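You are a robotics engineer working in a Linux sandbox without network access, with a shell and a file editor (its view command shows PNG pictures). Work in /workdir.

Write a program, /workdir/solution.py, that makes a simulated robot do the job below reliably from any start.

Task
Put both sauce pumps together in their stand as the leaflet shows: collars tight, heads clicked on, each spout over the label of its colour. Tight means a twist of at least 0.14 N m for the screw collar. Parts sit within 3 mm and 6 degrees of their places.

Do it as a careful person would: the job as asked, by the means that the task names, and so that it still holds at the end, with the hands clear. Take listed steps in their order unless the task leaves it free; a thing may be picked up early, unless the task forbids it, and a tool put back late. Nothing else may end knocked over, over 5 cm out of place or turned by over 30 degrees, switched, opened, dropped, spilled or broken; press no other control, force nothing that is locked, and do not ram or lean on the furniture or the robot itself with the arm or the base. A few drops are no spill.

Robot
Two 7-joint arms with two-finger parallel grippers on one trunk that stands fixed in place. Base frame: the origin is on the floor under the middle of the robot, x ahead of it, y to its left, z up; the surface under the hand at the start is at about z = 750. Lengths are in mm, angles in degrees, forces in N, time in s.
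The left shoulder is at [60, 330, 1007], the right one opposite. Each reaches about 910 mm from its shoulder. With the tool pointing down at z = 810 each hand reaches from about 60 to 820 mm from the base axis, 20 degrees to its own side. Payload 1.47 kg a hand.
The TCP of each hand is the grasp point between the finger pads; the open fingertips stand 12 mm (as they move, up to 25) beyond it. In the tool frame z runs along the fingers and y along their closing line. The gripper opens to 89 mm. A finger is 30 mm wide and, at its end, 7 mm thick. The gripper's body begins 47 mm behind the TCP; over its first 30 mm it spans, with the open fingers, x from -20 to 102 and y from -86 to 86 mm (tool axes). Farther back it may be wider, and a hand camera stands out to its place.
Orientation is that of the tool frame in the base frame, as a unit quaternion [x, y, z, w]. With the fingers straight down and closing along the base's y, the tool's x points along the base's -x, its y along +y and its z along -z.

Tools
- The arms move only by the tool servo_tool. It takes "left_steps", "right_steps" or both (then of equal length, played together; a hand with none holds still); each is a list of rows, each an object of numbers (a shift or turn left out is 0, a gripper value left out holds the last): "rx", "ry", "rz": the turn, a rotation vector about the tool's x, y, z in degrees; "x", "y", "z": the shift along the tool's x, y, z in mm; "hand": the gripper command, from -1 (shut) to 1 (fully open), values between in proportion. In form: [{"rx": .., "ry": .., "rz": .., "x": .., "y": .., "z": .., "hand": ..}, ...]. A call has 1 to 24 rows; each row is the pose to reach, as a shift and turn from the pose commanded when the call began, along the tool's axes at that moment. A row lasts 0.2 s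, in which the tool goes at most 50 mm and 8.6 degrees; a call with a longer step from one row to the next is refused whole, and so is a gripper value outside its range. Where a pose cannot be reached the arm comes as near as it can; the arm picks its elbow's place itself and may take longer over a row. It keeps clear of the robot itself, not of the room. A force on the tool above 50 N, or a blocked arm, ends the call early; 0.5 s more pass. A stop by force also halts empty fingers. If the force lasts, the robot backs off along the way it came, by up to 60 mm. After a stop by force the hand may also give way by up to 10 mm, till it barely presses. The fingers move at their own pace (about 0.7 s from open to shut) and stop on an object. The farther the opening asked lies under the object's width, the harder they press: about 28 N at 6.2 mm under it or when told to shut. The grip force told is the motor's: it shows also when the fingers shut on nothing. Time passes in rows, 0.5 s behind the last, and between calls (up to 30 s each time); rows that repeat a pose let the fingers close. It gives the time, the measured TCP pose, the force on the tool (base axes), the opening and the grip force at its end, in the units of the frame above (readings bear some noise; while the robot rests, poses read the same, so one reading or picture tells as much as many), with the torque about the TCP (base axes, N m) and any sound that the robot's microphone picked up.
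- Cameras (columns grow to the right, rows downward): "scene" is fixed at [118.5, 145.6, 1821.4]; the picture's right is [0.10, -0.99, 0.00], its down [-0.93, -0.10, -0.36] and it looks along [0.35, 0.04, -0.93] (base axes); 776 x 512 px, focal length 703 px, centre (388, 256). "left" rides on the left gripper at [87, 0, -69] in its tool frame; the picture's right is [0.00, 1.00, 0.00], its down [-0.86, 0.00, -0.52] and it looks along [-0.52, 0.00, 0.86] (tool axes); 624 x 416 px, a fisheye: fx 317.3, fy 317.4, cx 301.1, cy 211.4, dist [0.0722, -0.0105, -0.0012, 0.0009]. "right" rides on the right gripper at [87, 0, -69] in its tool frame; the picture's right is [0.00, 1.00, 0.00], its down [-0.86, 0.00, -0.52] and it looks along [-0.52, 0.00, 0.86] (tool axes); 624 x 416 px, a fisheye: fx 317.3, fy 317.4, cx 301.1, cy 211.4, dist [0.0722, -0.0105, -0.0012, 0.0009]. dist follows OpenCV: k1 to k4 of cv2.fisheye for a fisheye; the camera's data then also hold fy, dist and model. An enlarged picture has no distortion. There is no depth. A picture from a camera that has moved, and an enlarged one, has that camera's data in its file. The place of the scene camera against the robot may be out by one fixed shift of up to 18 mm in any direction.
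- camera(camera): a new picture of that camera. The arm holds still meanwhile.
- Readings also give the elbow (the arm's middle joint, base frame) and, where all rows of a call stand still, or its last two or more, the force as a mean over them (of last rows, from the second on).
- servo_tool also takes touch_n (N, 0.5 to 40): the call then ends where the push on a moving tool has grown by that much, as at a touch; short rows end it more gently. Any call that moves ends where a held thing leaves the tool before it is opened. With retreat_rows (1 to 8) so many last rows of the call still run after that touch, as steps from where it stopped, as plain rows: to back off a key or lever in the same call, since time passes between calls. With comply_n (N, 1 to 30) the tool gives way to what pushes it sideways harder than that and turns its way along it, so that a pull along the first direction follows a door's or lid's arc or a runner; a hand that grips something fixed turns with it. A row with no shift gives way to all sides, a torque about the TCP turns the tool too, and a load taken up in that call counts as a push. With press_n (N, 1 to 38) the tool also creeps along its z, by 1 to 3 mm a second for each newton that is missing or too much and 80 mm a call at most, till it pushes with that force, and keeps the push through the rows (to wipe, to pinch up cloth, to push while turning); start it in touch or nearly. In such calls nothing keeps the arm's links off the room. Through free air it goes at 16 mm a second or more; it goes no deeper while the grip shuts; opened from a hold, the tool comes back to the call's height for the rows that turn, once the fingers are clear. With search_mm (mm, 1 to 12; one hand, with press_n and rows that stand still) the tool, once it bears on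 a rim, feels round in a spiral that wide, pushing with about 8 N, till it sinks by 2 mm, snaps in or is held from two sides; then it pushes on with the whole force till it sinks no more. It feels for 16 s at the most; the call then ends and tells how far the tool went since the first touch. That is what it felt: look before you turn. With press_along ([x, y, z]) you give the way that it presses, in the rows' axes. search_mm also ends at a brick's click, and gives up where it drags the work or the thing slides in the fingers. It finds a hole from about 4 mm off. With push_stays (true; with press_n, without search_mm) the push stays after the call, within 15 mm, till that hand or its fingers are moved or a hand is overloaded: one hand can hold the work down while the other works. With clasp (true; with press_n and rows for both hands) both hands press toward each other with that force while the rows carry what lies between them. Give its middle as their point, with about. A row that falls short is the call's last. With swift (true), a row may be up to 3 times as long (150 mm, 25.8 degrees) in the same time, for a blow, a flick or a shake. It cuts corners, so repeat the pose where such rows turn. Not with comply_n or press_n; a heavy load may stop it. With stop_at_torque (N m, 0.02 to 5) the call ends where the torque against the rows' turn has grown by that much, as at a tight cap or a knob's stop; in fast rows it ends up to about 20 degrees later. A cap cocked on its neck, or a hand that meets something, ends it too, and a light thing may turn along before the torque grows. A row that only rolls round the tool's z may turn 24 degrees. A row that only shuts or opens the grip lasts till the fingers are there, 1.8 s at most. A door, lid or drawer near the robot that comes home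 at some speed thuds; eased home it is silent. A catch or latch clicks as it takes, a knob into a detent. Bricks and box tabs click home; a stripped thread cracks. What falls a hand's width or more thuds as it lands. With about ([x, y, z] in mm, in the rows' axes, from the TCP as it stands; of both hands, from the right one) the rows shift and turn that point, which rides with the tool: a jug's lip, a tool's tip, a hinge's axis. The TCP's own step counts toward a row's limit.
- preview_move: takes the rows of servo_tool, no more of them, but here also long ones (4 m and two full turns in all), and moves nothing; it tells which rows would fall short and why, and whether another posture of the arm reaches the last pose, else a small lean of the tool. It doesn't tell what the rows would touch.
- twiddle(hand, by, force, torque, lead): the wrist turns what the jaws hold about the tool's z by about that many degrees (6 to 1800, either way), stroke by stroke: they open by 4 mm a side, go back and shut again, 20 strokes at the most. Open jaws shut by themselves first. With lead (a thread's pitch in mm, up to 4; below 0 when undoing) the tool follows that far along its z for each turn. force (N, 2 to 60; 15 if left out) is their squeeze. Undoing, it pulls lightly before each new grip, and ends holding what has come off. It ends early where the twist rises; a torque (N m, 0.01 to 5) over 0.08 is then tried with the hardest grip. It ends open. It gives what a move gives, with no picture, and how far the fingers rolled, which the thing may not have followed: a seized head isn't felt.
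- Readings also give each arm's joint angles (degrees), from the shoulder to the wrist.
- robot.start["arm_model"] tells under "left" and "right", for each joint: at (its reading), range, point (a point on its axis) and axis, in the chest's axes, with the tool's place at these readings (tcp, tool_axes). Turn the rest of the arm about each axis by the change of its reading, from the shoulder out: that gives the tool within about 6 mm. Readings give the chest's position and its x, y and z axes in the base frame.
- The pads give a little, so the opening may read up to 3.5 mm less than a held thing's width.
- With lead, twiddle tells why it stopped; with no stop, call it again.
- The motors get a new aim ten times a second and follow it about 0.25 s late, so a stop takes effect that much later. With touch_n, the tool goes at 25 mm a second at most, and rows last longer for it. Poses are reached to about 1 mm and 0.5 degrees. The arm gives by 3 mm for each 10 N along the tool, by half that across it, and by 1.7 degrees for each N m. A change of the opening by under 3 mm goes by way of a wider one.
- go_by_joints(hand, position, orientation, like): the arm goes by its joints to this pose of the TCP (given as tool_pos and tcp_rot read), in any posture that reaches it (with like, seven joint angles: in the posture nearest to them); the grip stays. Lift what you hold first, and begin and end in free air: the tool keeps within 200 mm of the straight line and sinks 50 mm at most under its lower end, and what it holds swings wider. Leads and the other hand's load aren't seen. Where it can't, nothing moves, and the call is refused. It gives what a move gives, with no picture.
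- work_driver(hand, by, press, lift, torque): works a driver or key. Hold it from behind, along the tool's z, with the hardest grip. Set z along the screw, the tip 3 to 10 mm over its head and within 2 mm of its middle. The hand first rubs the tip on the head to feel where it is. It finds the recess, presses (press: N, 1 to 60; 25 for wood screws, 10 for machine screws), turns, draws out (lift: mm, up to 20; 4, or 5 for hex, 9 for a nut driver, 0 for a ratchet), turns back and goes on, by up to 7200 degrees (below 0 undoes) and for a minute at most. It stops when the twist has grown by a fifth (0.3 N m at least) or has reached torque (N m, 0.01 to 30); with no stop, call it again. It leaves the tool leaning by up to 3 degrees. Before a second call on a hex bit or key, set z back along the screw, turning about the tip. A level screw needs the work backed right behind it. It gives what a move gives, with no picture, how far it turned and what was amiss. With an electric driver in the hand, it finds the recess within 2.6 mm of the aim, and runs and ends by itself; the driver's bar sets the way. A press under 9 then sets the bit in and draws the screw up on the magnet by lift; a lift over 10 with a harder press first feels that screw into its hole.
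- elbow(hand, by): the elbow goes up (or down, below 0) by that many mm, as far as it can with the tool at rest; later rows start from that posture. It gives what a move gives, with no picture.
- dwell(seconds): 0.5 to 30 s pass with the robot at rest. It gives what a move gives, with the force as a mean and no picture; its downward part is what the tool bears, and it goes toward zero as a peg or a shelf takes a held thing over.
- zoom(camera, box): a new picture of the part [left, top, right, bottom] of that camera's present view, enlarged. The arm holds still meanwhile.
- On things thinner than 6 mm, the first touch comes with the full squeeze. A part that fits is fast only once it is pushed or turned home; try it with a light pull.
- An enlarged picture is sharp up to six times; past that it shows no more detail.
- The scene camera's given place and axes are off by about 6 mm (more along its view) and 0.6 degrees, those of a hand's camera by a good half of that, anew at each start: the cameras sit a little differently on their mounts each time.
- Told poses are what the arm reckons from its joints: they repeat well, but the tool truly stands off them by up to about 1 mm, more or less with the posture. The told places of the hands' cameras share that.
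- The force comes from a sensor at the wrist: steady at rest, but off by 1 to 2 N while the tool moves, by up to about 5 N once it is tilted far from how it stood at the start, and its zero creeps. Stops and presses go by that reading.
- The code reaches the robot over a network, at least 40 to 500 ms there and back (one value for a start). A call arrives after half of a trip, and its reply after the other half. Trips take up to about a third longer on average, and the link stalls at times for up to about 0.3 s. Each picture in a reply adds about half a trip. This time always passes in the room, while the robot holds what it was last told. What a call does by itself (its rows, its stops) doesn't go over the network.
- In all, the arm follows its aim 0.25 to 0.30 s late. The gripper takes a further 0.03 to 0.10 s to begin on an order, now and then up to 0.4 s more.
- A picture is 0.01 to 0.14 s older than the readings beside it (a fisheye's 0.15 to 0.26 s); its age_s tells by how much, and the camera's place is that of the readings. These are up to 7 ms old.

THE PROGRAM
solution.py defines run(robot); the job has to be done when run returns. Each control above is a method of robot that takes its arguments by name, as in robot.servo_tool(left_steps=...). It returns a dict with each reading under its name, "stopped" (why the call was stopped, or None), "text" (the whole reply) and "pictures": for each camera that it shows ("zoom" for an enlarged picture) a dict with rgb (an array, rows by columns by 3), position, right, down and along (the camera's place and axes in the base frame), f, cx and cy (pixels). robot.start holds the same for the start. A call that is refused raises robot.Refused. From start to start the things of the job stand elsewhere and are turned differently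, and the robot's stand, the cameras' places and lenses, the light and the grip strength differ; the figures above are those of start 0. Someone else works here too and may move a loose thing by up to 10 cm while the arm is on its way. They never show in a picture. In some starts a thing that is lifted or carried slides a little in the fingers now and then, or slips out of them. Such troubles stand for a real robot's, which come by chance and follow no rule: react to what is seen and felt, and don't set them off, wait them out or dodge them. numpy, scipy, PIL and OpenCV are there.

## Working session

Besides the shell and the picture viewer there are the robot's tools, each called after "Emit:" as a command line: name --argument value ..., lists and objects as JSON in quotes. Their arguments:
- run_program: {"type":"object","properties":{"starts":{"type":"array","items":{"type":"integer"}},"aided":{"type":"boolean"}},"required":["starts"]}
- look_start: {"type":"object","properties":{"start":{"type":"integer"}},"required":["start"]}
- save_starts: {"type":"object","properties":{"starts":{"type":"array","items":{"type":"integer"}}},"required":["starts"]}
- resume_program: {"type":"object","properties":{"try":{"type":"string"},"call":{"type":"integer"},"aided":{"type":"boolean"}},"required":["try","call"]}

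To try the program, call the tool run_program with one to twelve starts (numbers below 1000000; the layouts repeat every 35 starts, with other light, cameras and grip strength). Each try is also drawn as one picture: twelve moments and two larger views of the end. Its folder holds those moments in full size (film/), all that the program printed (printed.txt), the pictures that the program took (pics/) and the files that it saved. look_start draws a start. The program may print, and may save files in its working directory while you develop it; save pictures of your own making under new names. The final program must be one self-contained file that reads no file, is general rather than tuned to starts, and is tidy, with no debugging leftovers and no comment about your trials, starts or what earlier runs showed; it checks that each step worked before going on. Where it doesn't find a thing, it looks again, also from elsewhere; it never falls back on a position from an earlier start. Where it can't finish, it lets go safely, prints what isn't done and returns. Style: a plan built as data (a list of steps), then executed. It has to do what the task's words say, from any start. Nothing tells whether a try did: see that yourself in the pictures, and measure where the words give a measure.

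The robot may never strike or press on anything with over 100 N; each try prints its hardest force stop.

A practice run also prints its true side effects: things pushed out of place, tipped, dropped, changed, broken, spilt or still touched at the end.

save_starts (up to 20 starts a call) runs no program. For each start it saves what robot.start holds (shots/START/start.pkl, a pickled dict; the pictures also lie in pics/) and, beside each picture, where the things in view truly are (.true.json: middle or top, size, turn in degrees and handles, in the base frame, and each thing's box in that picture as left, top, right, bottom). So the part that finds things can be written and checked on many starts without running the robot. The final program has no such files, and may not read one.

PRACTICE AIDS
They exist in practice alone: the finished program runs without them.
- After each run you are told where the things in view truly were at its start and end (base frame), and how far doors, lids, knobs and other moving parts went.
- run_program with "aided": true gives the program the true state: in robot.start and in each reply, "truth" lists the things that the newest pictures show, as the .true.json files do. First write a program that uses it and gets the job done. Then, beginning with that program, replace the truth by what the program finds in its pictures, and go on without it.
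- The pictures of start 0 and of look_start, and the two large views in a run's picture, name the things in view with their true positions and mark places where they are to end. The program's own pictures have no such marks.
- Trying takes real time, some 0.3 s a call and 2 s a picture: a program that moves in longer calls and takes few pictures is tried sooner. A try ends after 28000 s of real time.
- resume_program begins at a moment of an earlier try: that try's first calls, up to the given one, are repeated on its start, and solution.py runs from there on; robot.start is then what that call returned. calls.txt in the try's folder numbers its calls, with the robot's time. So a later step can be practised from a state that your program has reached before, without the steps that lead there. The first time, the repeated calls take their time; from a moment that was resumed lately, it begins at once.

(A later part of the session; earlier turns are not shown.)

```bash
cd /workdir && cat src/d_hand.py src/e_fit.py
```

```text
# ---------------------------------------------------------------- pictures and hands

TABLE = 750.0
MAT = 758.0
OPEN_GAP = 88.7
MOUNT = pose(np.array([[0, 1, 0], [-0.8559, 0, -0.5171], [-0.5171, 0, 0.8559]]).T, (86.6, 0, -69.5))


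WRIST, REACH = 245.0, 720.0  # the wrist lies so far behind the grasp point, and at most so far from the shoulder


class Trouble(Exception):
    """A step did not work; `place` is where to look again."""

    def __init__(self, what, place=None):
        super().__init__(what)
        self.place = place


class Lens:
    """What is known of a hand's camera beyond its told place."""

    def __init__(self, data):
        self.matrix = np.array([[data["f"], 0, data["cx"]], [0, data["fy"], data["cy"]], [0, 0, 1]])
        self.dist = np.array(data["dist"], float)
        self.size = data["rgb"].shape[1::-1]
        self.offset = np.eye(4)

    def box(self, centre, half):
        """The fisheye's box that gives a zoom round a direction (both as tangents)."""
        corners = np.array([[[centre[0] + a * half, centre[1] + b * half] for a in (-1, 1) for b in (-0.6, 0.6)]])
        pixels = cv2.fisheye.distortPoints(corners, self.matrix, self.dist)[0]
        low = np.clip(pixels.min(axis=0), 0, np.array(self.size) - 24)
        high = np.clip(pixels.max(axis=0), low + 24, self.size)
        return [int(round(v)) for v in (*low, *high)]


class View:
    """An enlarged picture with its camera."""

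    def __init__(self, data, lens, tool, gap):
        self.rgb = np.ascontiguousarray(data["rgb"])
        turn = Rotation.from_matrix(np.array([data["right"], data["down"], data["along"]]).T).as_matrix()
        self.told = pose(turn, data["position"])
        self.matrix = np.array([[data["f"], 0, data["cx"] - 0.5], [0, data["f"], data["cy"] - 0.5], [0, 0, 1]])
        self.lens, self.tool, self.gap = lens, tool, gap

    @property
    def frame(self):
        return self.told @ self.lens.offset

    @property
    def eye(self):
        return self.frame[:3, 3]

    def shade(self):
        return cv2.GaussianBlur(np.log(self.rgb.astype(np.float32) + 12), (0, 0), 0.7)

    def own_solids(self):
        """What the camera sees of its own gripper."""
        return gripper_shape(round(self.gap)).solids_at(self.tool)[:11]

    def clear(self):
        """The pixels that the gripper leaves free."""
        height, width = self.rgb.shape[:2]
        pixels = lattice(np.arange(4, width, 8), np.arange(4, height, 8), [1])
        far = carry(self.frame, 300 * pixels @ np.linalg.inv(self.matrix).T)
        free = ~hidden(far, self.eye, self.own_solids).reshape(-1, len(range(4, height, 8))).T
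        return cv2.resize(cv2.erode(free.astype(np.uint8), np.ones((5, 5))), (width, height))

    def behind(self, part):
        """This view, with a part that its hand holds in the way."""
        view = copy.copy(self)
        view.own_solids = np.vstack([self.own_solids, part.shape.solids_at(self.tool @ part.frame)])
        return view

    def plane_map(self, corner, z=TABLE):
        """From a 1 mm grid on a level plane to pixels."""
        grid = np.array([[1, 0, corner[0]], [0, 1, corner[1]], [0, 0, z], [0, 0, 1]])
        return self.matrix @ inverse(self.frame)[:3] @ grid

    def flatten(self, image, corner, size, z=TABLE):
        """An image of this view, laid on a level plane at 1 mm a pixel."""
        return cv2.warpPerspective(image, self.plane_map(corner, z), size, flags=cv2.INTER_LINEAR | cv2.WARP_INVERSE_MAP)

    def shows(self, points):
        pixels, depths = self.project(points)
        return (depths > 20) & ((pixels > 3) & (pixels < np.array(self.rgb.shape[1::-1]) - 4)).all(axis=-1)

    def project(self, points):
        """Pixels and depths of points in the base frame."""
        local = carry(inverse(self.frame), points) @ self.matrix.T
        return local[..., :2] / np.maximum(local[..., 2:], 1e-6), local[..., 2]


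class Hand:
    """One arm with its gripper and camera."""

    def __init__(self, robot, side):
        start = robot.start
        self.robot, self.side, self.outward = robot, side, 1 if side == "left" else -1
        chest = pose(np.array(start["chest axes"], float).T, start["chest position"])
        self.chain = Chain(start["arm_model"][side], chest)
        self.lens = Lens(start["pictures"][side])
        self.load, self.parked = None, False  # the load is a Part, placed in the tool's frame
        self.read(start)

    def read(self, reply):
        def value(name):
            return np.array(reply[f"{self.side}_{name}"], float)

        self.pose = pose(Rotation.from_quat(value("tcp_rot")).as_matrix(), value("tool_pos"))
        self.joints, self.force, self.moment = value("joint angles"), value("contact_force"), value("moment")
        self.gap, self.squeeze = float(value("finger_gap")), float(value("grip_force"))
        return reply

    def bearing(self, place):
        """The direction and level distance of a place from the shoulder."""
        x, y = place[:2] - self.chain.shoulder[:2]
        return math.degrees(math.atan2(y, x)), math.hypot(x, y)

    @property
    def held(self):
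        """The load's pose in the base frame."""
        return self.pose @ self.load.frame

    @property
    def body(self):
        """The corners of the gripper and its load, in the tool's frame."""
        return np.vstack([gripper_shape(18).corners] + ([self.load.corners] if self.load else []))

    def stretch(self, tools):
        """How far the wrist is from the shoulder."""
        return np.linalg.norm(tools[..., :3, 3] - WRIST * tools[..., :3, 2] - self.chain.shoulder, axis=-1)

    def above(self, tool, floor):
        """The pose raised till the gripper and its load clear a height, and drawn in to stay within reach."""
        tool = moved(tool, max(0, floor - carry(tool, self.body)[:, 2].min()) * Z)
        x, y, z = carry(tool, -WRIST * Z) - self.chain.shoulder
        excess = math.hypot(x, y) - math.sqrt((REACH - 12) ** 2 - z ** 2)
        return moved(tool, -max(0, excess) * unit((x, y, 0)))

    def checked(self, reply, may_stop=False):
        """Take in the reply to a move."""
        gap, stopped = self.gap, self.read(reply)["stopped"] or ""
        if self.load and ("left the tool" in stopped or self.gap < gap - 5):
            name, self.load = self.load.kind.name, None
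            raise Trouble(f"the {name} slipped out of the fingers", self.pose[:3, 3])
        if stopped and not may_stop:
            raise Trouble(f"the {self.side} arm was stopped: {stopped}", self.pose[:3, 3])
        return reply

    def servo(self, rows, **options):
        return self.checked(self.robot.servo_tool(**{f"{self.side}_steps": rows}, **options), bool(options))

    def rest(self, seconds=0.5):
        return self.checked(self.robot.dwell(seconds=seconds))

    def grip(self, gap):
        return self.servo([{"hand": float(np.clip(2 * gap / OPEN_GAP - 1, -1, 1))}])

    def follow(self, path, **options):
        """Go through poses that lie a row apart."""
        for first in range(0, len(path), 24):
            steps = inverse(self.pose) @ np.array(path[first:first + 24])
            rows = [dict(zip(ROW, map(float, (*step[:3, 3], *turn_of(step))))) for step in steps]
            reply = self.servo(rows, **options)
            if reply["stopped"]:
                break
        return reply

    def miss(self, target):
        """How far the tool is from a pose, a degree counting as a millimetre."""
        step = inverse(self.pose) @ target
        return np.linalg.norm([*step[:3, 3], *turn_of(step)])

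    def glide(self, target, pace=30.0, **options):
        """Go in a straight line."""
        return self.follow(straight(self.pose, target, pace), **options)

    def arc(self, joints, pace):
        """The poses, a row apart, on the way that turns all joints evenly."""
        frames = self.chain.forward(np.linspace(self.joints, joints, 160))[0]
        frames[:, :3, 3] += np.outer(np.linspace(1, 0, 160), self.pose[:3, 3] - frames[0, :3, 3])
        turns = Rotation.from_matrix(frames[:, :3, :3])
        effort = np.maximum(np.linalg.norm(np.diff(frames[:, :3, 3], axis=0), axis=1) / pace,
                            np.degrees((turns[:-1].inv() * turns[1:]).magnitude()) / TURN_PACE)
        marks = np.linspace(0, effort.sum(), math.ceil(effort.sum()) + 2)[1:]
        return frames[np.minimum(np.searchsorted(np.cumsum(effort), marks) + 1, 159)]

    def jump(self, target, joints):
        """Go by the joints; tells whether the robot found a way."""
        try:
            self.checked(self.robot.go_by_joints(
                hand=self.side, position=[float(v) for v in target[:3, 3]],
                orientation=[float(v) for v in Rotation.from_matrix(target[:3, :3]).as_quat()],
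                like=[float(v) for v in joints]))
        except self.robot.Refused:
            return False
        return True

    def zoom(self, centre, half):
        self.rest()
        reply = self.robot.zoom(camera=self.side, box=self.lens.box(centre, half))
        return View(reply["pictures"]["zoom"], self.lens, self.pose, self.gap)

    def look_at(self, points, margin=0.0):
        """An enlarged picture that takes in the points."""
        local = carry(inverse(self.pose @ MOUNT @ self.lens.offset), points).reshape(-1, 3)
        tangents = local[:, :2] / local[:, 2:]
        low, high = tangents.min(axis=0), tangents.max(axis=0)
        return self.zoom((low + high) / 2, max((high - low).max() / 2 + margin / local[:, 2].min(), 0.16))


ROW = ("x", "y", "z", "rx", "ry", "rz")
TURN_PACE = 7.0


def straight(start, target, pace):
    """The poses, a row apart, on the straight way between two."""
    step = inverse(start) @ target
    six = np.array([*step[:3, 3], *turn_of(step)])
    count = math.ceil(max(np.linalg.norm(six[:3]) / pace, np.linalg.norm(six[3:]) / TURN_PACE, 1))
    return [start @ nudge(six * k / count) for k in range(1, count + 1)]


def camera_pose(eye, yaw, pitch):
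    """The tool's pose that puts the camera at the eye."""
    tool = tool_pose((0, 0, 0), yaw, pitch)
    return moved(tool, eye - (tool @ MOUNT)[:3, 3])


# ---------------------------------------------------------------- fitting shapes to pictures

def sample(image, pixels):
    """The image's values at any array of pixels."""
    flat = pixels.reshape(len(pixels), -1, 2).astype(np.float32)
    values = cv2.remap(image, flat, None, cv2.INTER_LINEAR, borderMode=cv2.BORDER_REPLICATE)
    return values.reshape(*pixels.shape[:-1], -1)


def outline_from(shape, frame, eye, blockers, steepest=0.15):
    """The edge samples seen from the eye: their hubs, places, directions and normals."""
    hubs, ways = carry(frame, shape.edges[:, :3]), shape.edges[:, 3:6] @ frame[:3, :3].T
    across = np.cross(ways, unit(hubs - eye))
    normals = unit(across)
    places = hubs + normals * shape.edges[:, 6:]
    seen = np.linalg.norm(across, axis=1) > steepest
    solids = np.vstack([shape.solids_at(frame), blockers])
    if len(solids):
        seen &= ~hidden(places, eye, solids)
    return hubs[seen], places[seen], np.cross(unit(hubs - eye), normals)[seen], normals[seen]


def in_the_way(blockers, eye, shape, frame):
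    """The solids of those other parts that may hide this shape."""
    ray = np.linspace(carry(frame, shape.middle), eye, 24)
    solids = [part.shape.solids_at(part.frame) for part in blockers
              if np.linalg.norm(ray - part.middle, axis=1).min() < shape.radius + part.shape.radius]
    return np.vstack([shape.solids[:0], *solids])


class Profiles:
    """How strongly the pictures show an edge at each distance from each of a shape's edge samples."""

    HALF = 14

    def __init__(self, shape, frame, views, blockers, reach):
        ticks = np.arange(-self.HALF - 1, self.HALF + 2)
        rows = []
        for view in views:
            solids = np.vstack([view.own_solids, in_the_way(blockers, view.eye, shape, frame)])
            hubs, places, ways, normals = outline_from(shape, frame, view.eye, solids)
            inside = view.shows(places)
            if inside.sum() < 6:
                continue
            hubs, places, ways, normals = hubs[inside], places[inside], ways[inside], normals[inside]
            pixel = np.median(view.project(places)[1]) / view.matrix[0, 0]
            step = max(0.6 * pixel, reach / self.HALF)
            along = np.array([-1, 0, 1]) * max(1.3 * pixel, 0.5)
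            grid = (places[:, None, None] + step * ticks[:, None, None] * normals[:, None, None]
                    + along[:, None] * ways[:, None, None])
            shade = sample(view.shade, view.project(grid)[0])
            slopes = shade[:, 2:] - shade[:, :-2]
            slope = np.linalg.norm(slopes.mean(axis=2), axis=-1)
            unevenness = np.linalg.norm(slopes[:, :, 0] - slopes[:, :, 2], axis=-1)
            clarity = slope ** 2 / (slope ** 2 + FAINT ** 2 + 0.5 * unevenness ** 2)
            rows.append((hubs, normals, np.full(len(hubs), step), np.full(len(hubs), pixel), slope, clarity))
        if not rows:
            raise Trouble("it is out of sight")
        self.hubs, self.normals, self.step, self.pixel, slope, clarity = (np.concatenate(c) for c in zip(*rows))
        before, here, after = slope[:, :-2], slope[:, 1:-1], slope[:, 2:]
        peak = (here > before) & (here >= after)
        between = 0.5 * (after - before) / np.maximum(2 * here - before - after, 1e-6)
        strength = clarity[:, 1:-1] * peak
        best = np.argsort(-strength, axis=1)[:, :6]
        self.strength = np.take_along_axis(strength, best, axis=1)
        self.offset = np.take_along_axis(ticks[2:-2] + between * peak, best, axis=1) * self.step[:, None]

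    def levers(self, anchor):
        """How far each sample goes along its normal for a shift or turn in the anchor's axes."""
        turn = anchor[:3, :3]
        return np.hstack([self.normals @ turn, np.radians(np.cross(self.hubs - anchor[:3, 3], self.normals)) @ turn])

    def agreement(self, moves, width):
        """For each sample moved by each of `moves`, how well it meets an edge."""
        miss = (self.offset[:, None] - moves[:, :, None]) / width[:, None, None]
        return (self.strength[:, None] * np.exp(-0.5 * miss ** 2)).max(axis=2)

    def score(self):
        """The share of samples that lie on an edge, beyond what chance gives."""
        width = np.maximum(0.45, 0.7 * self.pixel)
        hit = self.agreement(np.zeros((len(width), 1)), width).mean()
        chance = self.agreement(self.step[:, None] * np.linspace(-11, 11, 12), width).mean()
        return (hit - chance) / (1 - chance)

    def best_guess(self, levers, slack):
        """Of many moves within the slack, the one that meets the most edges."""
        ticks = np.arange(-self.HALF, self.HALF + 1)
        table = self.agreement(self.step[:, None] * ticks, 1.6 * self.step)
        table[:, [0, -1]] = table.mean(axis=1, keepdims=True)
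        tries = SCATTER * np.minimum(slack, 0.6 * self.HALF * self.step.min() / (np.abs(levers).max(axis=0) + 1e-9))
        index = np.clip(np.rint(levers @ tries.T / self.step[:, None]), -self.HALF, self.HALF).astype(int)
        return tries[np.take_along_axis(table, index + self.HALF, axis=1).sum(axis=0).argmax()]

    def settle(self, levers, move, so_far, slack, widths):
        """The move that lays the samples on the edges nearest to them."""
        for width in widths:
            width = np.maximum(width, 0.6 * self.pixel)[:, None]
            weights = self.strength * np.exp(-0.5 * ((self.offset - (levers @ move)[:, None]) / width) ** 2)
            weights /= (weights.sum(axis=1, keepdims=True) + 0.2) * (0.5 + self.pixel[:, None]) ** 2 * 4
            normal = levers.T @ (levers * weights.sum(axis=1, keepdims=True)) + np.diag(slack ** -2.0)
            move = np.linalg.solve(normal, levers.T @ (weights * self.offset).sum(axis=1) - so_far / slack ** 2)
        return move


FAINT = 0.07
SCATTER = np.random.default_rng(0).normal(size=(900, 6)) * np.linspace(0, 1, 900)[:, None] ** 0.3


def fit(shape, guess, views, slack, blockers=(), reach=6.0, anchor=None):
    """The pose near the guess that the pictures show, and its score.

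    `slack` is how far the guess may be out along and about the anchor's axes.
    """
    anchor = shift(*carry(guess, shape.middle)) if anchor is None else anchor
    slack, total, frame = np.asarray(slack, float), np.zeros(6), guess
    for span, widths in ((reach, (0.2, 0.17, 0.14, 0.12, 0.1)), (reach / 2, (0.3, 0.25, 0.2, 0.15, 0.12, 0.1)),
                         (2.0, (0.25, 0.2, 0.17, 0.15))):
        profiles = Profiles(shape, frame, views, blockers, span)
        levers = profiles.levers(anchor @ shift(*total[:3]))
        move = profiles.best_guess(levers, slack) if frame is guess else np.zeros(6)
        total = total + profiles.settle(levers, move, total, slack, span * np.array(widths))
        frame = anchor @ nudge(total) @ inverse(anchor) @ guess
    return frame, Profiles(shape, frame, views, blockers, 4.0).score()


COLOURS = {
    "red": lambda r, g, b: r > 1.6 * np.maximum(g, b),
    "green": lambda r, g, b: g > 1.3 * np.maximum(r, b),
    "blue": lambda r, g, b: (b > 1.35 * r) & (b > 1.1 * g),
    "white": lambda r, g, b: (g > 90) & (np.abs(r - b) < 0.16 * g),
    "black": lambda r, g, b: (g < 115) & (np.abs(r - g) < 0.25 * g + 5),
    "steel": lambda r, g, b: np.abs(r - g) < 0.25 * g + 5,
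}


def colour_share(shape, frame, views, blockers=()):
    """The share of the shape's spots that show their colour."""
    right = []
    for view, (colour, spots) in itertools.product(views, shape.spots.items()):
        spots = carry(frame, spots)
        solids = np.vstack([view.own_solids, shape.solids_at(frame), in_the_way(blockers, view.eye, shape, frame)])
        spots = spots[view.shows(spots) & ~hidden(spots + 0.3 * unit(view.eye - spots), view.eye, solids)]
        if len(spots):
            right.extend(COLOURS[colour](*sample(view.rgb, view.project(spots)[0]).reshape(-1, 3).T.astype(float)))
    return np.mean(right) if right else 0.5
```

```bash
cd /workdir && cat src/f_calib.py src/g_volume.py src/h_find.py
```

```text
# ---------------------------------------------------------------- the cameras' true places

def table_grain(view, corner, size):
    """The fine pattern of the table's top in a view, and where it is clear of other things."""
    grey = view.flatten(cv2.cvtColor(view.rgb, cv2.COLOR_RGB2GRAY).astype(np.float32), corner, size)
    xs, ys = np.meshgrid(corner[0] + np.arange(size[0]) - view.eye[0], corner[1] + np.arange(size[1]) - view.eye[1])
    usable = (view.flatten(view.clear, corner, size) > 0) & (np.hypot(xs, ys) < 1.1 * (view.eye[2] - TABLE))
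    smooth = cv2.GaussianBlur(grey, (0, 0), 4)
    usable &= np.abs(smooth - np.percentile(smooth[usable], 30)) < 35
    grain = (cv2.GaussianBlur(grey, (0, 0), 1.2) - smooth) / (smooth + 10)
    return grain, cv2.erode(usable.astype(np.uint8), np.ones((49, 49))) > 0


def match_patch(first, second, x, y, search, half=20):
    """How far the patch round a pixel of one image lies shifted in another, or None."""
    wide = half + search
    likeness = cv2.matchTemplate(second[y - wide:y + wide + 1, x - wide:x + wide + 1],
                                 first[y - half:y + half + 1, x - half:x + half + 1], cv2.TM_CCOEFF_NORMED)
    _, best, _, (a, b) = cv2.minMaxLoc(likeness)
    if best < 0.6 or min(a, b) < 1 or max(a, b) >= 2 * search:
        return None
    r = likeness[b - 1:b + 2, a - 1:a + 2]
    twist = (r[0, 0] + r[2, 2] - r[0, 2] - r[2, 0]) / 4
    curvature = np.array([[r[1, 0] + r[1, 2] - 2 * best, twist], [twist, r[0, 1] + r[2, 1] - 2 * best]])
    if np.linalg.eigvalsh(curvature).max() > -0.02:
        return None
    return [a - search, b - search] - np.linalg.solve(curvature, [(r[1, 2] - r[1, 0]) / 2, (r[2, 1] - r[0, 1]) / 2])


def matching_rays(views, search):
    """Pairs of views, and in each the ray to the same spot of the table."""
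    eyes = np.array([view.eye[:2] for view in views])
    corner, size = eyes.min(axis=0) - 350, tuple(int(v) + 700 for v in np.ptp(eyes, axis=0))
    grains, usable = zip(*(table_grain(view, corner, size) for view in views))
    to_ray = [np.linalg.inv(view.matrix) @ view.plane_map(corner) for view in views]
    pairs, rays = [], []
    for i, j in itertools.combinations(range(len(views)), 2):
        for y, x in np.argwhere((usable[i] & usable[j])[40:-40:20, 40:-40:20]) * 20 + 40:
            found = match_patch(grains[i], grains[j], x, y, search)
            if found is not None:
                pairs.append((i, j))
                rays.append((to_ray[i] @ (x, y, 1), to_ray[j] @ (x + found[0], y + found[1], 1)))
    return np.array(pairs), np.array(rays)


def calibrate(views):
    """Find how the views' cameras sit on their mounts, from spots of the table that two views show."""
    lenses = list({view.lens: None for view in views})
    which = np.array([lenses.index(view.lens) for view in views])
    told = np.array([view.told for view in views])

    def misses(offsets, pairs, rays):
        frames = (told @ np.array([nudge(six) for six in offsets.reshape(-1, 6)])[which])[pairs]
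        ways, eyes = np.einsum("nkij,nkj->nki", frames[..., :3, :3], rays), frames[..., :3, 3]
        spots = eyes[..., :2] + ways[..., :2] * (TABLE - eyes[..., 2:]) / ways[..., 2:]
        return np.concatenate([(spots[:, 0] - spots[:, 1]).ravel(), offsets * np.tile([0.1] * 3 + [1] * 3, len(lenses))])

    for search in (16, 4):
        pairs, rays = matching_rays(views, search)
        if len(pairs) < 30:
            return False
        found = optimize.least_squares(misses, np.zeros(6 * len(lenses)), loss="soft_l1", f_scale=0.4, args=(pairs, rays))
        for lens, six in zip(lenses, found.x.reshape(-1, 6)):
            lens.offset = nudge(six)
    return True


# ---------------------------------------------------------------- level edges in space

class FlatEdges:
    """A view's edges as seen from straight above, at 1 mm a pixel on the table."""

    SPAN, BINS = 330, 8

    def __init__(self, view):
        self.eye = view.eye
        corner, size = view.eye[:2] - self.SPAN, (2 * self.SPAN,) * 2
        shade = view.flatten(view.shade, corner, size)
        gx, gy = cv2.Sobel(shade, -1, 1, 0, scale=0.25), cv2.Sobel(shade, -1, 0, 1, scale=0.25)
        cos2, sin2 = (cv2.GaussianBlur(part.sum(axis=2), (0, 0), 0.7) for part in (gx * gx - gy * gy, 2 * gx * gy))
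        power, normal = np.hypot(cos2, sin2), np.arctan2(sin2, cos2) / 2
        xs, ys = np.meshgrid(*(np.arange(n, dtype=np.float32) for n in size))
        seen = cv2.erode(view.flatten(view.clear, corner, size), np.ones((7, 7)))
        seen &= np.hypot(xs - self.SPAN, ys - self.SPAN) < min(self.SPAN - 2, 1.1 * (view.eye[2] - TABLE))
        strength = seen * power / (power + (2 * FAINT) ** 2)
        for side in (-1, 1):
            strength *= power >= cv2.remap(power, xs + side * np.cos(normal), ys + side * np.sin(normal), cv2.INTER_LINEAR)
        way = (normal / math.pi + 0.5) * self.BINS
        planes = [(255 * strength * np.clip(1.67 - 1.25 * np.abs(wrap(way - k, self.BINS)), 0, 1)).astype(np.uint8)
                  for k in range(self.BINS)]
        planes = [cv2.GaussianBlur(cv2.dilate(plane, np.ones((3, 3))), (0, 0), 0.8) for plane in planes]
        self.planes = np.dstack(planes[:4]), np.dstack(planes[4:]), 255 * seen
        strong = strength > 0.4
        self.spots = np.column_stack([xs[strong], ys[strong]]) - self.SPAN
        self.ways = np.rint(way[strong]).astype(int) % self.BINS

    def scale(self, z):
        """How much larger than on the table things look at this height."""
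        return (self.eye[2] - TABLE) / (self.eye[2] - z)


class Volume:
    """For each cell over the table and each level direction, how well the views agree on an edge there."""

    CELL, LAYER, RIM = 2.0, 4.0, 64
    LEVELS = TABLE + LAYER * np.arange(52)

    def __init__(self, views, low, high):
        self.low = np.asarray(low, float)
        self.size = tuple(int(v) for v in (high - self.low) / self.CELL)
        self.flats = [FlatEdges(view) for view in views]
        self.edges = np.zeros((len(self.LEVELS), FlatEdges.BINS, *self.size[::-1]), np.uint8)
        for k, z in enumerate(self.LEVELS):
            total = np.zeros((*self.size[::-1], FlatEdges.BINS + 1), np.uint16)
            for flat in self.flats:
                self.add(total, flat, z)
            self.edges[k] = (total[..., :-1] / np.maximum(total[..., -1:] / np.float32(255), 3)).transpose(2, 0, 1)
        self.pooled = np.pad(self.edges[:36], ((0, 0), (0, 0), (self.RIM,) * 2, (self.RIM,) * 2))
        inner = self.pooled[..., self.RIM:-self.RIM, self.RIM:-self.RIM]
        np.maximum(inner, self.edges[1:37], out=inner)
        np.maximum(inner[1:], self.edges[:35], out=inner[1:])

    def add(self, total, flat, z):
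        scale = flat.scale(z)
        first, last = (np.clip((flat.eye[:2] + side * flat.SPAN / scale - self.low) / self.CELL, 0, self.size).astype(int)
                       for side in (-1, 1))
        if (last > first).all():
            origin = flat.SPAN + scale * (self.low + first * self.CELL - flat.eye[:2])
            to_flat = np.column_stack([scale * self.CELL * np.eye(2), origin])
            total[first[1]:last[1], first[0]:last[0]] += np.dstack([
                cv2.warpAffine(plane, to_flat, tuple(last - first), flags=cv2.INTER_LINEAR | cv2.WARP_INVERSE_MAP)
                for plane in flat.planes])

    def search(self, shape, frames, count):
        """The best places for a shape in any of these poses over the origin."""
        width, height = self.size
        best, winner = np.full((height, width), -1, np.float32), np.zeros((height, width), np.int16)
        for number, frame in enumerate(frames):
            _, places, ways, _ = outline_from(shape, frame, 1e5 * Z, shape.solids[:0], steepest=0.75)
            cells = np.unique(np.rint(np.column_stack([
                np.clip((places[:, 2] - TABLE) / self.LAYER, 0, len(self.pooled) - 1),
                np.arctan2(ways[:, 1], ways[:, 0]) / math.pi * FlatEdges.BINS,
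                places[:, :2] / self.CELL + self.RIM])).astype(int), axis=0)
            cells = cells[np.random.default_rng(0).permutation(len(cells))[:80]]
            total = np.zeros((height, width), np.uint16)
            for layer, way, x, y in cells:
                total += self.pooled[layer, way % FlatEdges.BINS, y:y + height, x:x + width]
            score = total.astype(np.float32)
            score = (score - cv2.blur(score, (15, 15))) / (255 * len(cells))
            winner[score > best] = number
            best = np.maximum(best, score)
        peaks = np.argwhere(best == cv2.dilate(best, np.ones((7, 7))))
        peaks = peaks[np.argsort(-best[tuple(peaks.T)])[:count]]
        return [shift(*(self.low + self.CELL * np.array([x, y]))) @ frames[winner[y, x]] for y, x in peaks]

    def cloud(self):
        """The points above the mats at which several views place an edge, and at no other height."""
        votes = []
        layers = np.arange(len(self.LEVELS))
        for flat in self.flats:
            places = flat.eye[:2] + flat.spots[:, None] / flat.scale(self.LEVELS)[:, None]
            x, y = np.clip(np.rint((places - self.low) / self.CELL).astype(int), 0, np.array(self.size) - 1).T
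            support = self.edges[layers[:, None], flat.ways, y, x].T.astype(int)
            best = support.argmax(axis=1)
            rival = np.where(np.abs(layers - best[:, None]) > 4, support, 0).max(axis=1)
            sure = (support.max(axis=1) > np.maximum(90, rival + 15)) & (best > 3)
            points = np.column_stack([places[sure, best[sure]], self.LEVELS[best[sure]]])
            votes.append(np.unique(np.rint(points / self.LAYER), axis=0))
        cells, count = np.unique(np.vstack(votes), axis=0, return_counts=True)
        points = cells[count >= 2] * self.LAYER
        tree = spatial.KDTree(points)
        clusters = csgraph.connected_components(tree.sparse_distance_matrix(tree, 9), directed=False)[1]
        return points[np.bincount(clusters)[clusters] >= np.maximum(6, (points[:, 2] - MAT) / 4)]


# ---------------------------------------------------------------- the kinds of parts

def turns(axis, *degrees):
    return [spin(axis, value) for value in degrees]


ALL_ROUND = tuple(range(0, 360, 15))


@dataclass(eq=False)
class Hold:
    """A place to grip: the fingers close across the frame's z axis, at its origin."""

    frame: np.ndarray
    width: float
    depths: tuple  # how far the fingertips may reach past that place, the best first
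    sides: tuple = ALL_ROUND  # the directions that the camera's side may face
    cost: float = 0.0


@dataclass(eq=False)
class Kind:
    name: str
    shape: Shape
    period: float  # the turn about its axis after which it fits as before
    clear: float  # the score from which a fit is believed
    holds: list
    likely: list  # groups of ways in which it may rest
    unlikely: list
    halfway: list = field(default_factory=list)  # ways to lay it down on the way from upside down to upright
    tipped: list = field(default_factory=list)  # ways to set it down from which it falls upright
    twins: list = field(default_factory=list)  # moves after which it looks nearly the same
    reversals: list = field(default_factory=list)  # turns about its middle that change nothing for the job
    count: int = 2

    def flips(self):
        return [shift(*self.shape.middle) @ turn @ shift(*-self.shape.middle) for turn in self.reversals]

    def symmetries(self):
        return np.array([turn @ flip for turn in turns(Z, *np.arange(0, 360, self.period)) for flip in LEVEL + self.flips])

    @property
    def round(self):
        return self.period <= 15

    def displacement(self, old, new):
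        """The least move that takes the part from one pose to another."""
        if not self.round:
            return new @ inverse(old)
        return shift(*carry(new, self.shape.middle)) @ bend(old[:3, 2], new[:3, 2]) @ shift(*-carry(old, self.shape.middle))

    def resting(self, turn):
        """Its pose in this turn, with its middle over the origin and its lowest point on it."""
        frame = turn @ shift(*-self.shape.middle)
        return moved(frame, -carry(frame, self.shape.corners)[:, 2].min() * Z)

    def guesses(self, rests):
        """Its poses on the table in these ways of resting, all round."""
        frames = []
        for frame in map(self.resting, rests):
            step = max(3.0, 290 / np.linalg.norm(carry(frame, self.shape.corners)[:, :2], axis=1).max())
            period = self.period if abs(frame[2, 2]) > 0.999 else 360
            frames += [upright(0, 0, (TABLE + MAT) / 2, yaw) @ frame for yaw in np.arange(0, period, step)]
        return frames


LEVEL, OVERTURNED = [np.eye(4)], turns(X, 180)
LEANING = [turns(Y, 15, 30), turns(Y, 45, 60, 75), turns(Y, 105, 120)]
ACROSS = (90, 270)
KINDS = {kind.name: kind for kind in (
    Kind("stand", stand_shape(), 180, 0.3, [], [LEVEL], [], twins=turns(Z, 180), count=1),
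    Kind("jar", jar_shape(), 180, 0.2,
         [Hold(shift(z=76), 52, (9,), ACROSS), Hold(shift(z=14), 52, (9,), ACROSS, 0.5),
          *(Hold(shift(0, y, 60), 52, (9,), ACROSS, 0.5) for y in (-32, 32)),
          *(Hold(shift(0, y, 80), 2.5, (5, 2), (0, 180), 3) for y in (-44.75, 44.75))],
         [LEVEL + turns(X, 7) + turns(Y, 11)], [turns(X, 90), turns(Y, 90), OVERTURNED], turns(X, 90, -90)),
    Kind("lid", lid_shape(), 180, 0.22,
         [Hold(shift(z=10), 54, (4, 2), ACROSS), *(Hold(shift(0, y, 10), 54, (4, 2), ACROSS, 1.5) for y in (-28, 28))],
         [LEVEL + turns(X, 8) + turns(Y, 13)], [OVERTURNED, turns(X, 20, 35, 90), turns(Y, 25, 40)], turns(X, 90, -90),
         turns(X, -35, 35)),
    Kind("barrel", barrel_shape(), 90, 0.23,
         [Hold(shift(z=100), 26.8, (5.5, 2)), Hold(shift(z=62), 26.8, (8, 4), cost=0.5), Hold(shift(z=20), 26.8, (8,), cost=1)],
         [LEVEL, turns(Y, 87)], LEANING + [OVERTURNED], turns(Y, 87), twins=turns(Z, 30, 30)),
    Kind("ball", ball_shape(), 15, 0.3, [Hold(shift(z=7), 14, (5, 3))], [LEVEL], [],
         reversals=turns(Y, -45, -30, -15, 15, 30, 45)),
    Kind("spring", spring_shape(), 15, 0.1,
         [Hold(shift(z=z), 18.6, (7, 4), cost=cost) for z, cost in ((54, 0), (44, 0.3), (8, 0), (18, 0.3))],
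         [turns(Z, 0, 90, 180, 270), turns(Y, 90)], LEANING[:2], turns(Y, 90),
         twins=turns(Z, 120, 120) + [shift(z=7.3), shift(z=-7.3)], reversals=OVERTURNED),
    Kind("plunger", plunger_shape(), 15, 0.3,
         [Hold(shift(z=60), 10, (8, 4)), Hold(shift(z=45), 10, (7, 4, 2), cost=0.3), Hold(shift(z=6), 20.3, (4,), cost=1)],
         [LEVEL, turns(Y, 92)], LEANING + [OVERTURNED], turns(Y, 92)),
    Kind("collar", collar_shape(), 15, 0.27, [Hold(shift(z=9), 37.2, (5, 2))],
         [LEVEL + turns(Y, 17)], [OVERTURNED, turns(Y, 40, 65, 90)], turns(Y, 90), turns(Y, 35)),
    *(Kind(f"{colour} head", head_shape(colour), 360, 0.25,
           [Hold(shift(z=20), 32.7, (10, 6)), Hold(shift(35, 0, 16) @ spin(Y, 90), 8, (4, 2), cost=2)],
           [LEVEL, turns(X, -83, 83)], [OVERTURNED, turns(X, -40, 40)], turns(X, -83, 83), turns(X, -25, -12, 12, 25), count=1)
      for colour in ("red", "green")))}


# ---------------------------------------------------------------- finding them

@dataclass(eq=False)
class Part:
    kind: Kind
    frame: np.ndarray
    belief: float = 1.0  # from 1 up it is taken as seen

    @property
    def shape(self):
        return self.kind.shape

    @property
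    def middle(self):
        return carry(self.frame, self.shape.middle)

    @property
    def skin(self):
        return carry(self.frame, self.shape.skin)

    @property
    def corners(self):
        return carry(self.frame, self.shape.corners)

    @property
    def tilt(self):
        return min(angle((self.frame @ turn)[:3, 2], Z) for turn in LEVEL + self.kind.reversals)

    def overlaps(self, other):
        if np.linalg.norm(self.middle - other.middle) > self.shape.radius + other.shape.radius:
            return False
        small, large = sorted((self.skin, other.skin), key=len)
        return np.mean(spatial.KDTree(large).query(small)[0] < 4) > 0.4


def views_of(place, views):
    """The nearest views that show a place."""
    showing = [view for view in views if view.shows(place) and not hidden(place[None], view.eye, view.own_solids)[0]]
    return sorted(showing, key=lambda view: np.linalg.norm(view.eye - place))[:5]


def examine(kind, guess, views, slack, blockers=(), reach=6.0, anchor=None):
    """The part that the views show near a guess."""
    if kind.name == "ball":
        slack = (*slack[:3], 1e-3, 1e-3, 1e-3)
    try:
        frame, score = fit(kind.shape, guess, views, slack, blockers, reach, anchor)
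    except Trouble:
        return Part(kind, guess, 0.0)
    return Part(kind, frame, score / kind.clear * min(1, colour_share(kind.shape, frame, views, blockers) / 0.55))


def identify(kind, guess, views, blockers=()):
    """As `examine`, from a rough guess, and with the look-alike poses tried too."""
    slack = (2, 2, 4, 5, 5, 5)
    best = examine(kind, guess, views, slack, blockers)
    for twin in kind.twins:
        guess = (best.frame if best.belief > 1.2 else guess) @ twin
        best = max(best, examine(kind, guess, views, slack, blockers), key=lambda part: part.belief)
    return best


def detect(volume, views, wanted, known):
    """Find as many of each kind as `wanted` says, beside the known parts."""
    found, wanted = [], dict(wanted)
    for ways in ("likely", "unlikely"):
        candidates = []
        for kind in (kind for kind in wanted if wanted[kind] > 0):
            for rests in getattr(kind, ways):
                guesses = [Part(kind, frame) for frame in volume.search(kind.shape, kind.guesses(rests), 16)]
                guesses = [(guess, views_of(guess.middle, views)) for guess in guesses
                           if not any(guess.overlaps(part) for part in known + found)]
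                guesses = [(guess, near) for guess, near in guesses if len(near) > 1 and max(
                    colour_share(kind.shape, guess.frame @ twin, near) for twin in LEVEL + kind.twins[:1]) > 0.25]
                candidates += [identify(kind, guess.frame, near, known + found) for guess, near in guesses[:wanted[kind] + 2]]
        for part in sorted(candidates, key=lambda part: -part.belief):
            on_table = TABLE - 5 < part.corners[:, 2].min()
            if part.belief >= 1 and on_table and wanted[part.kind] > 0 and not any(map(part.overlaps, known + found)):
                found.append(part)
                wanted[part.kind] -= 1
    return found
```

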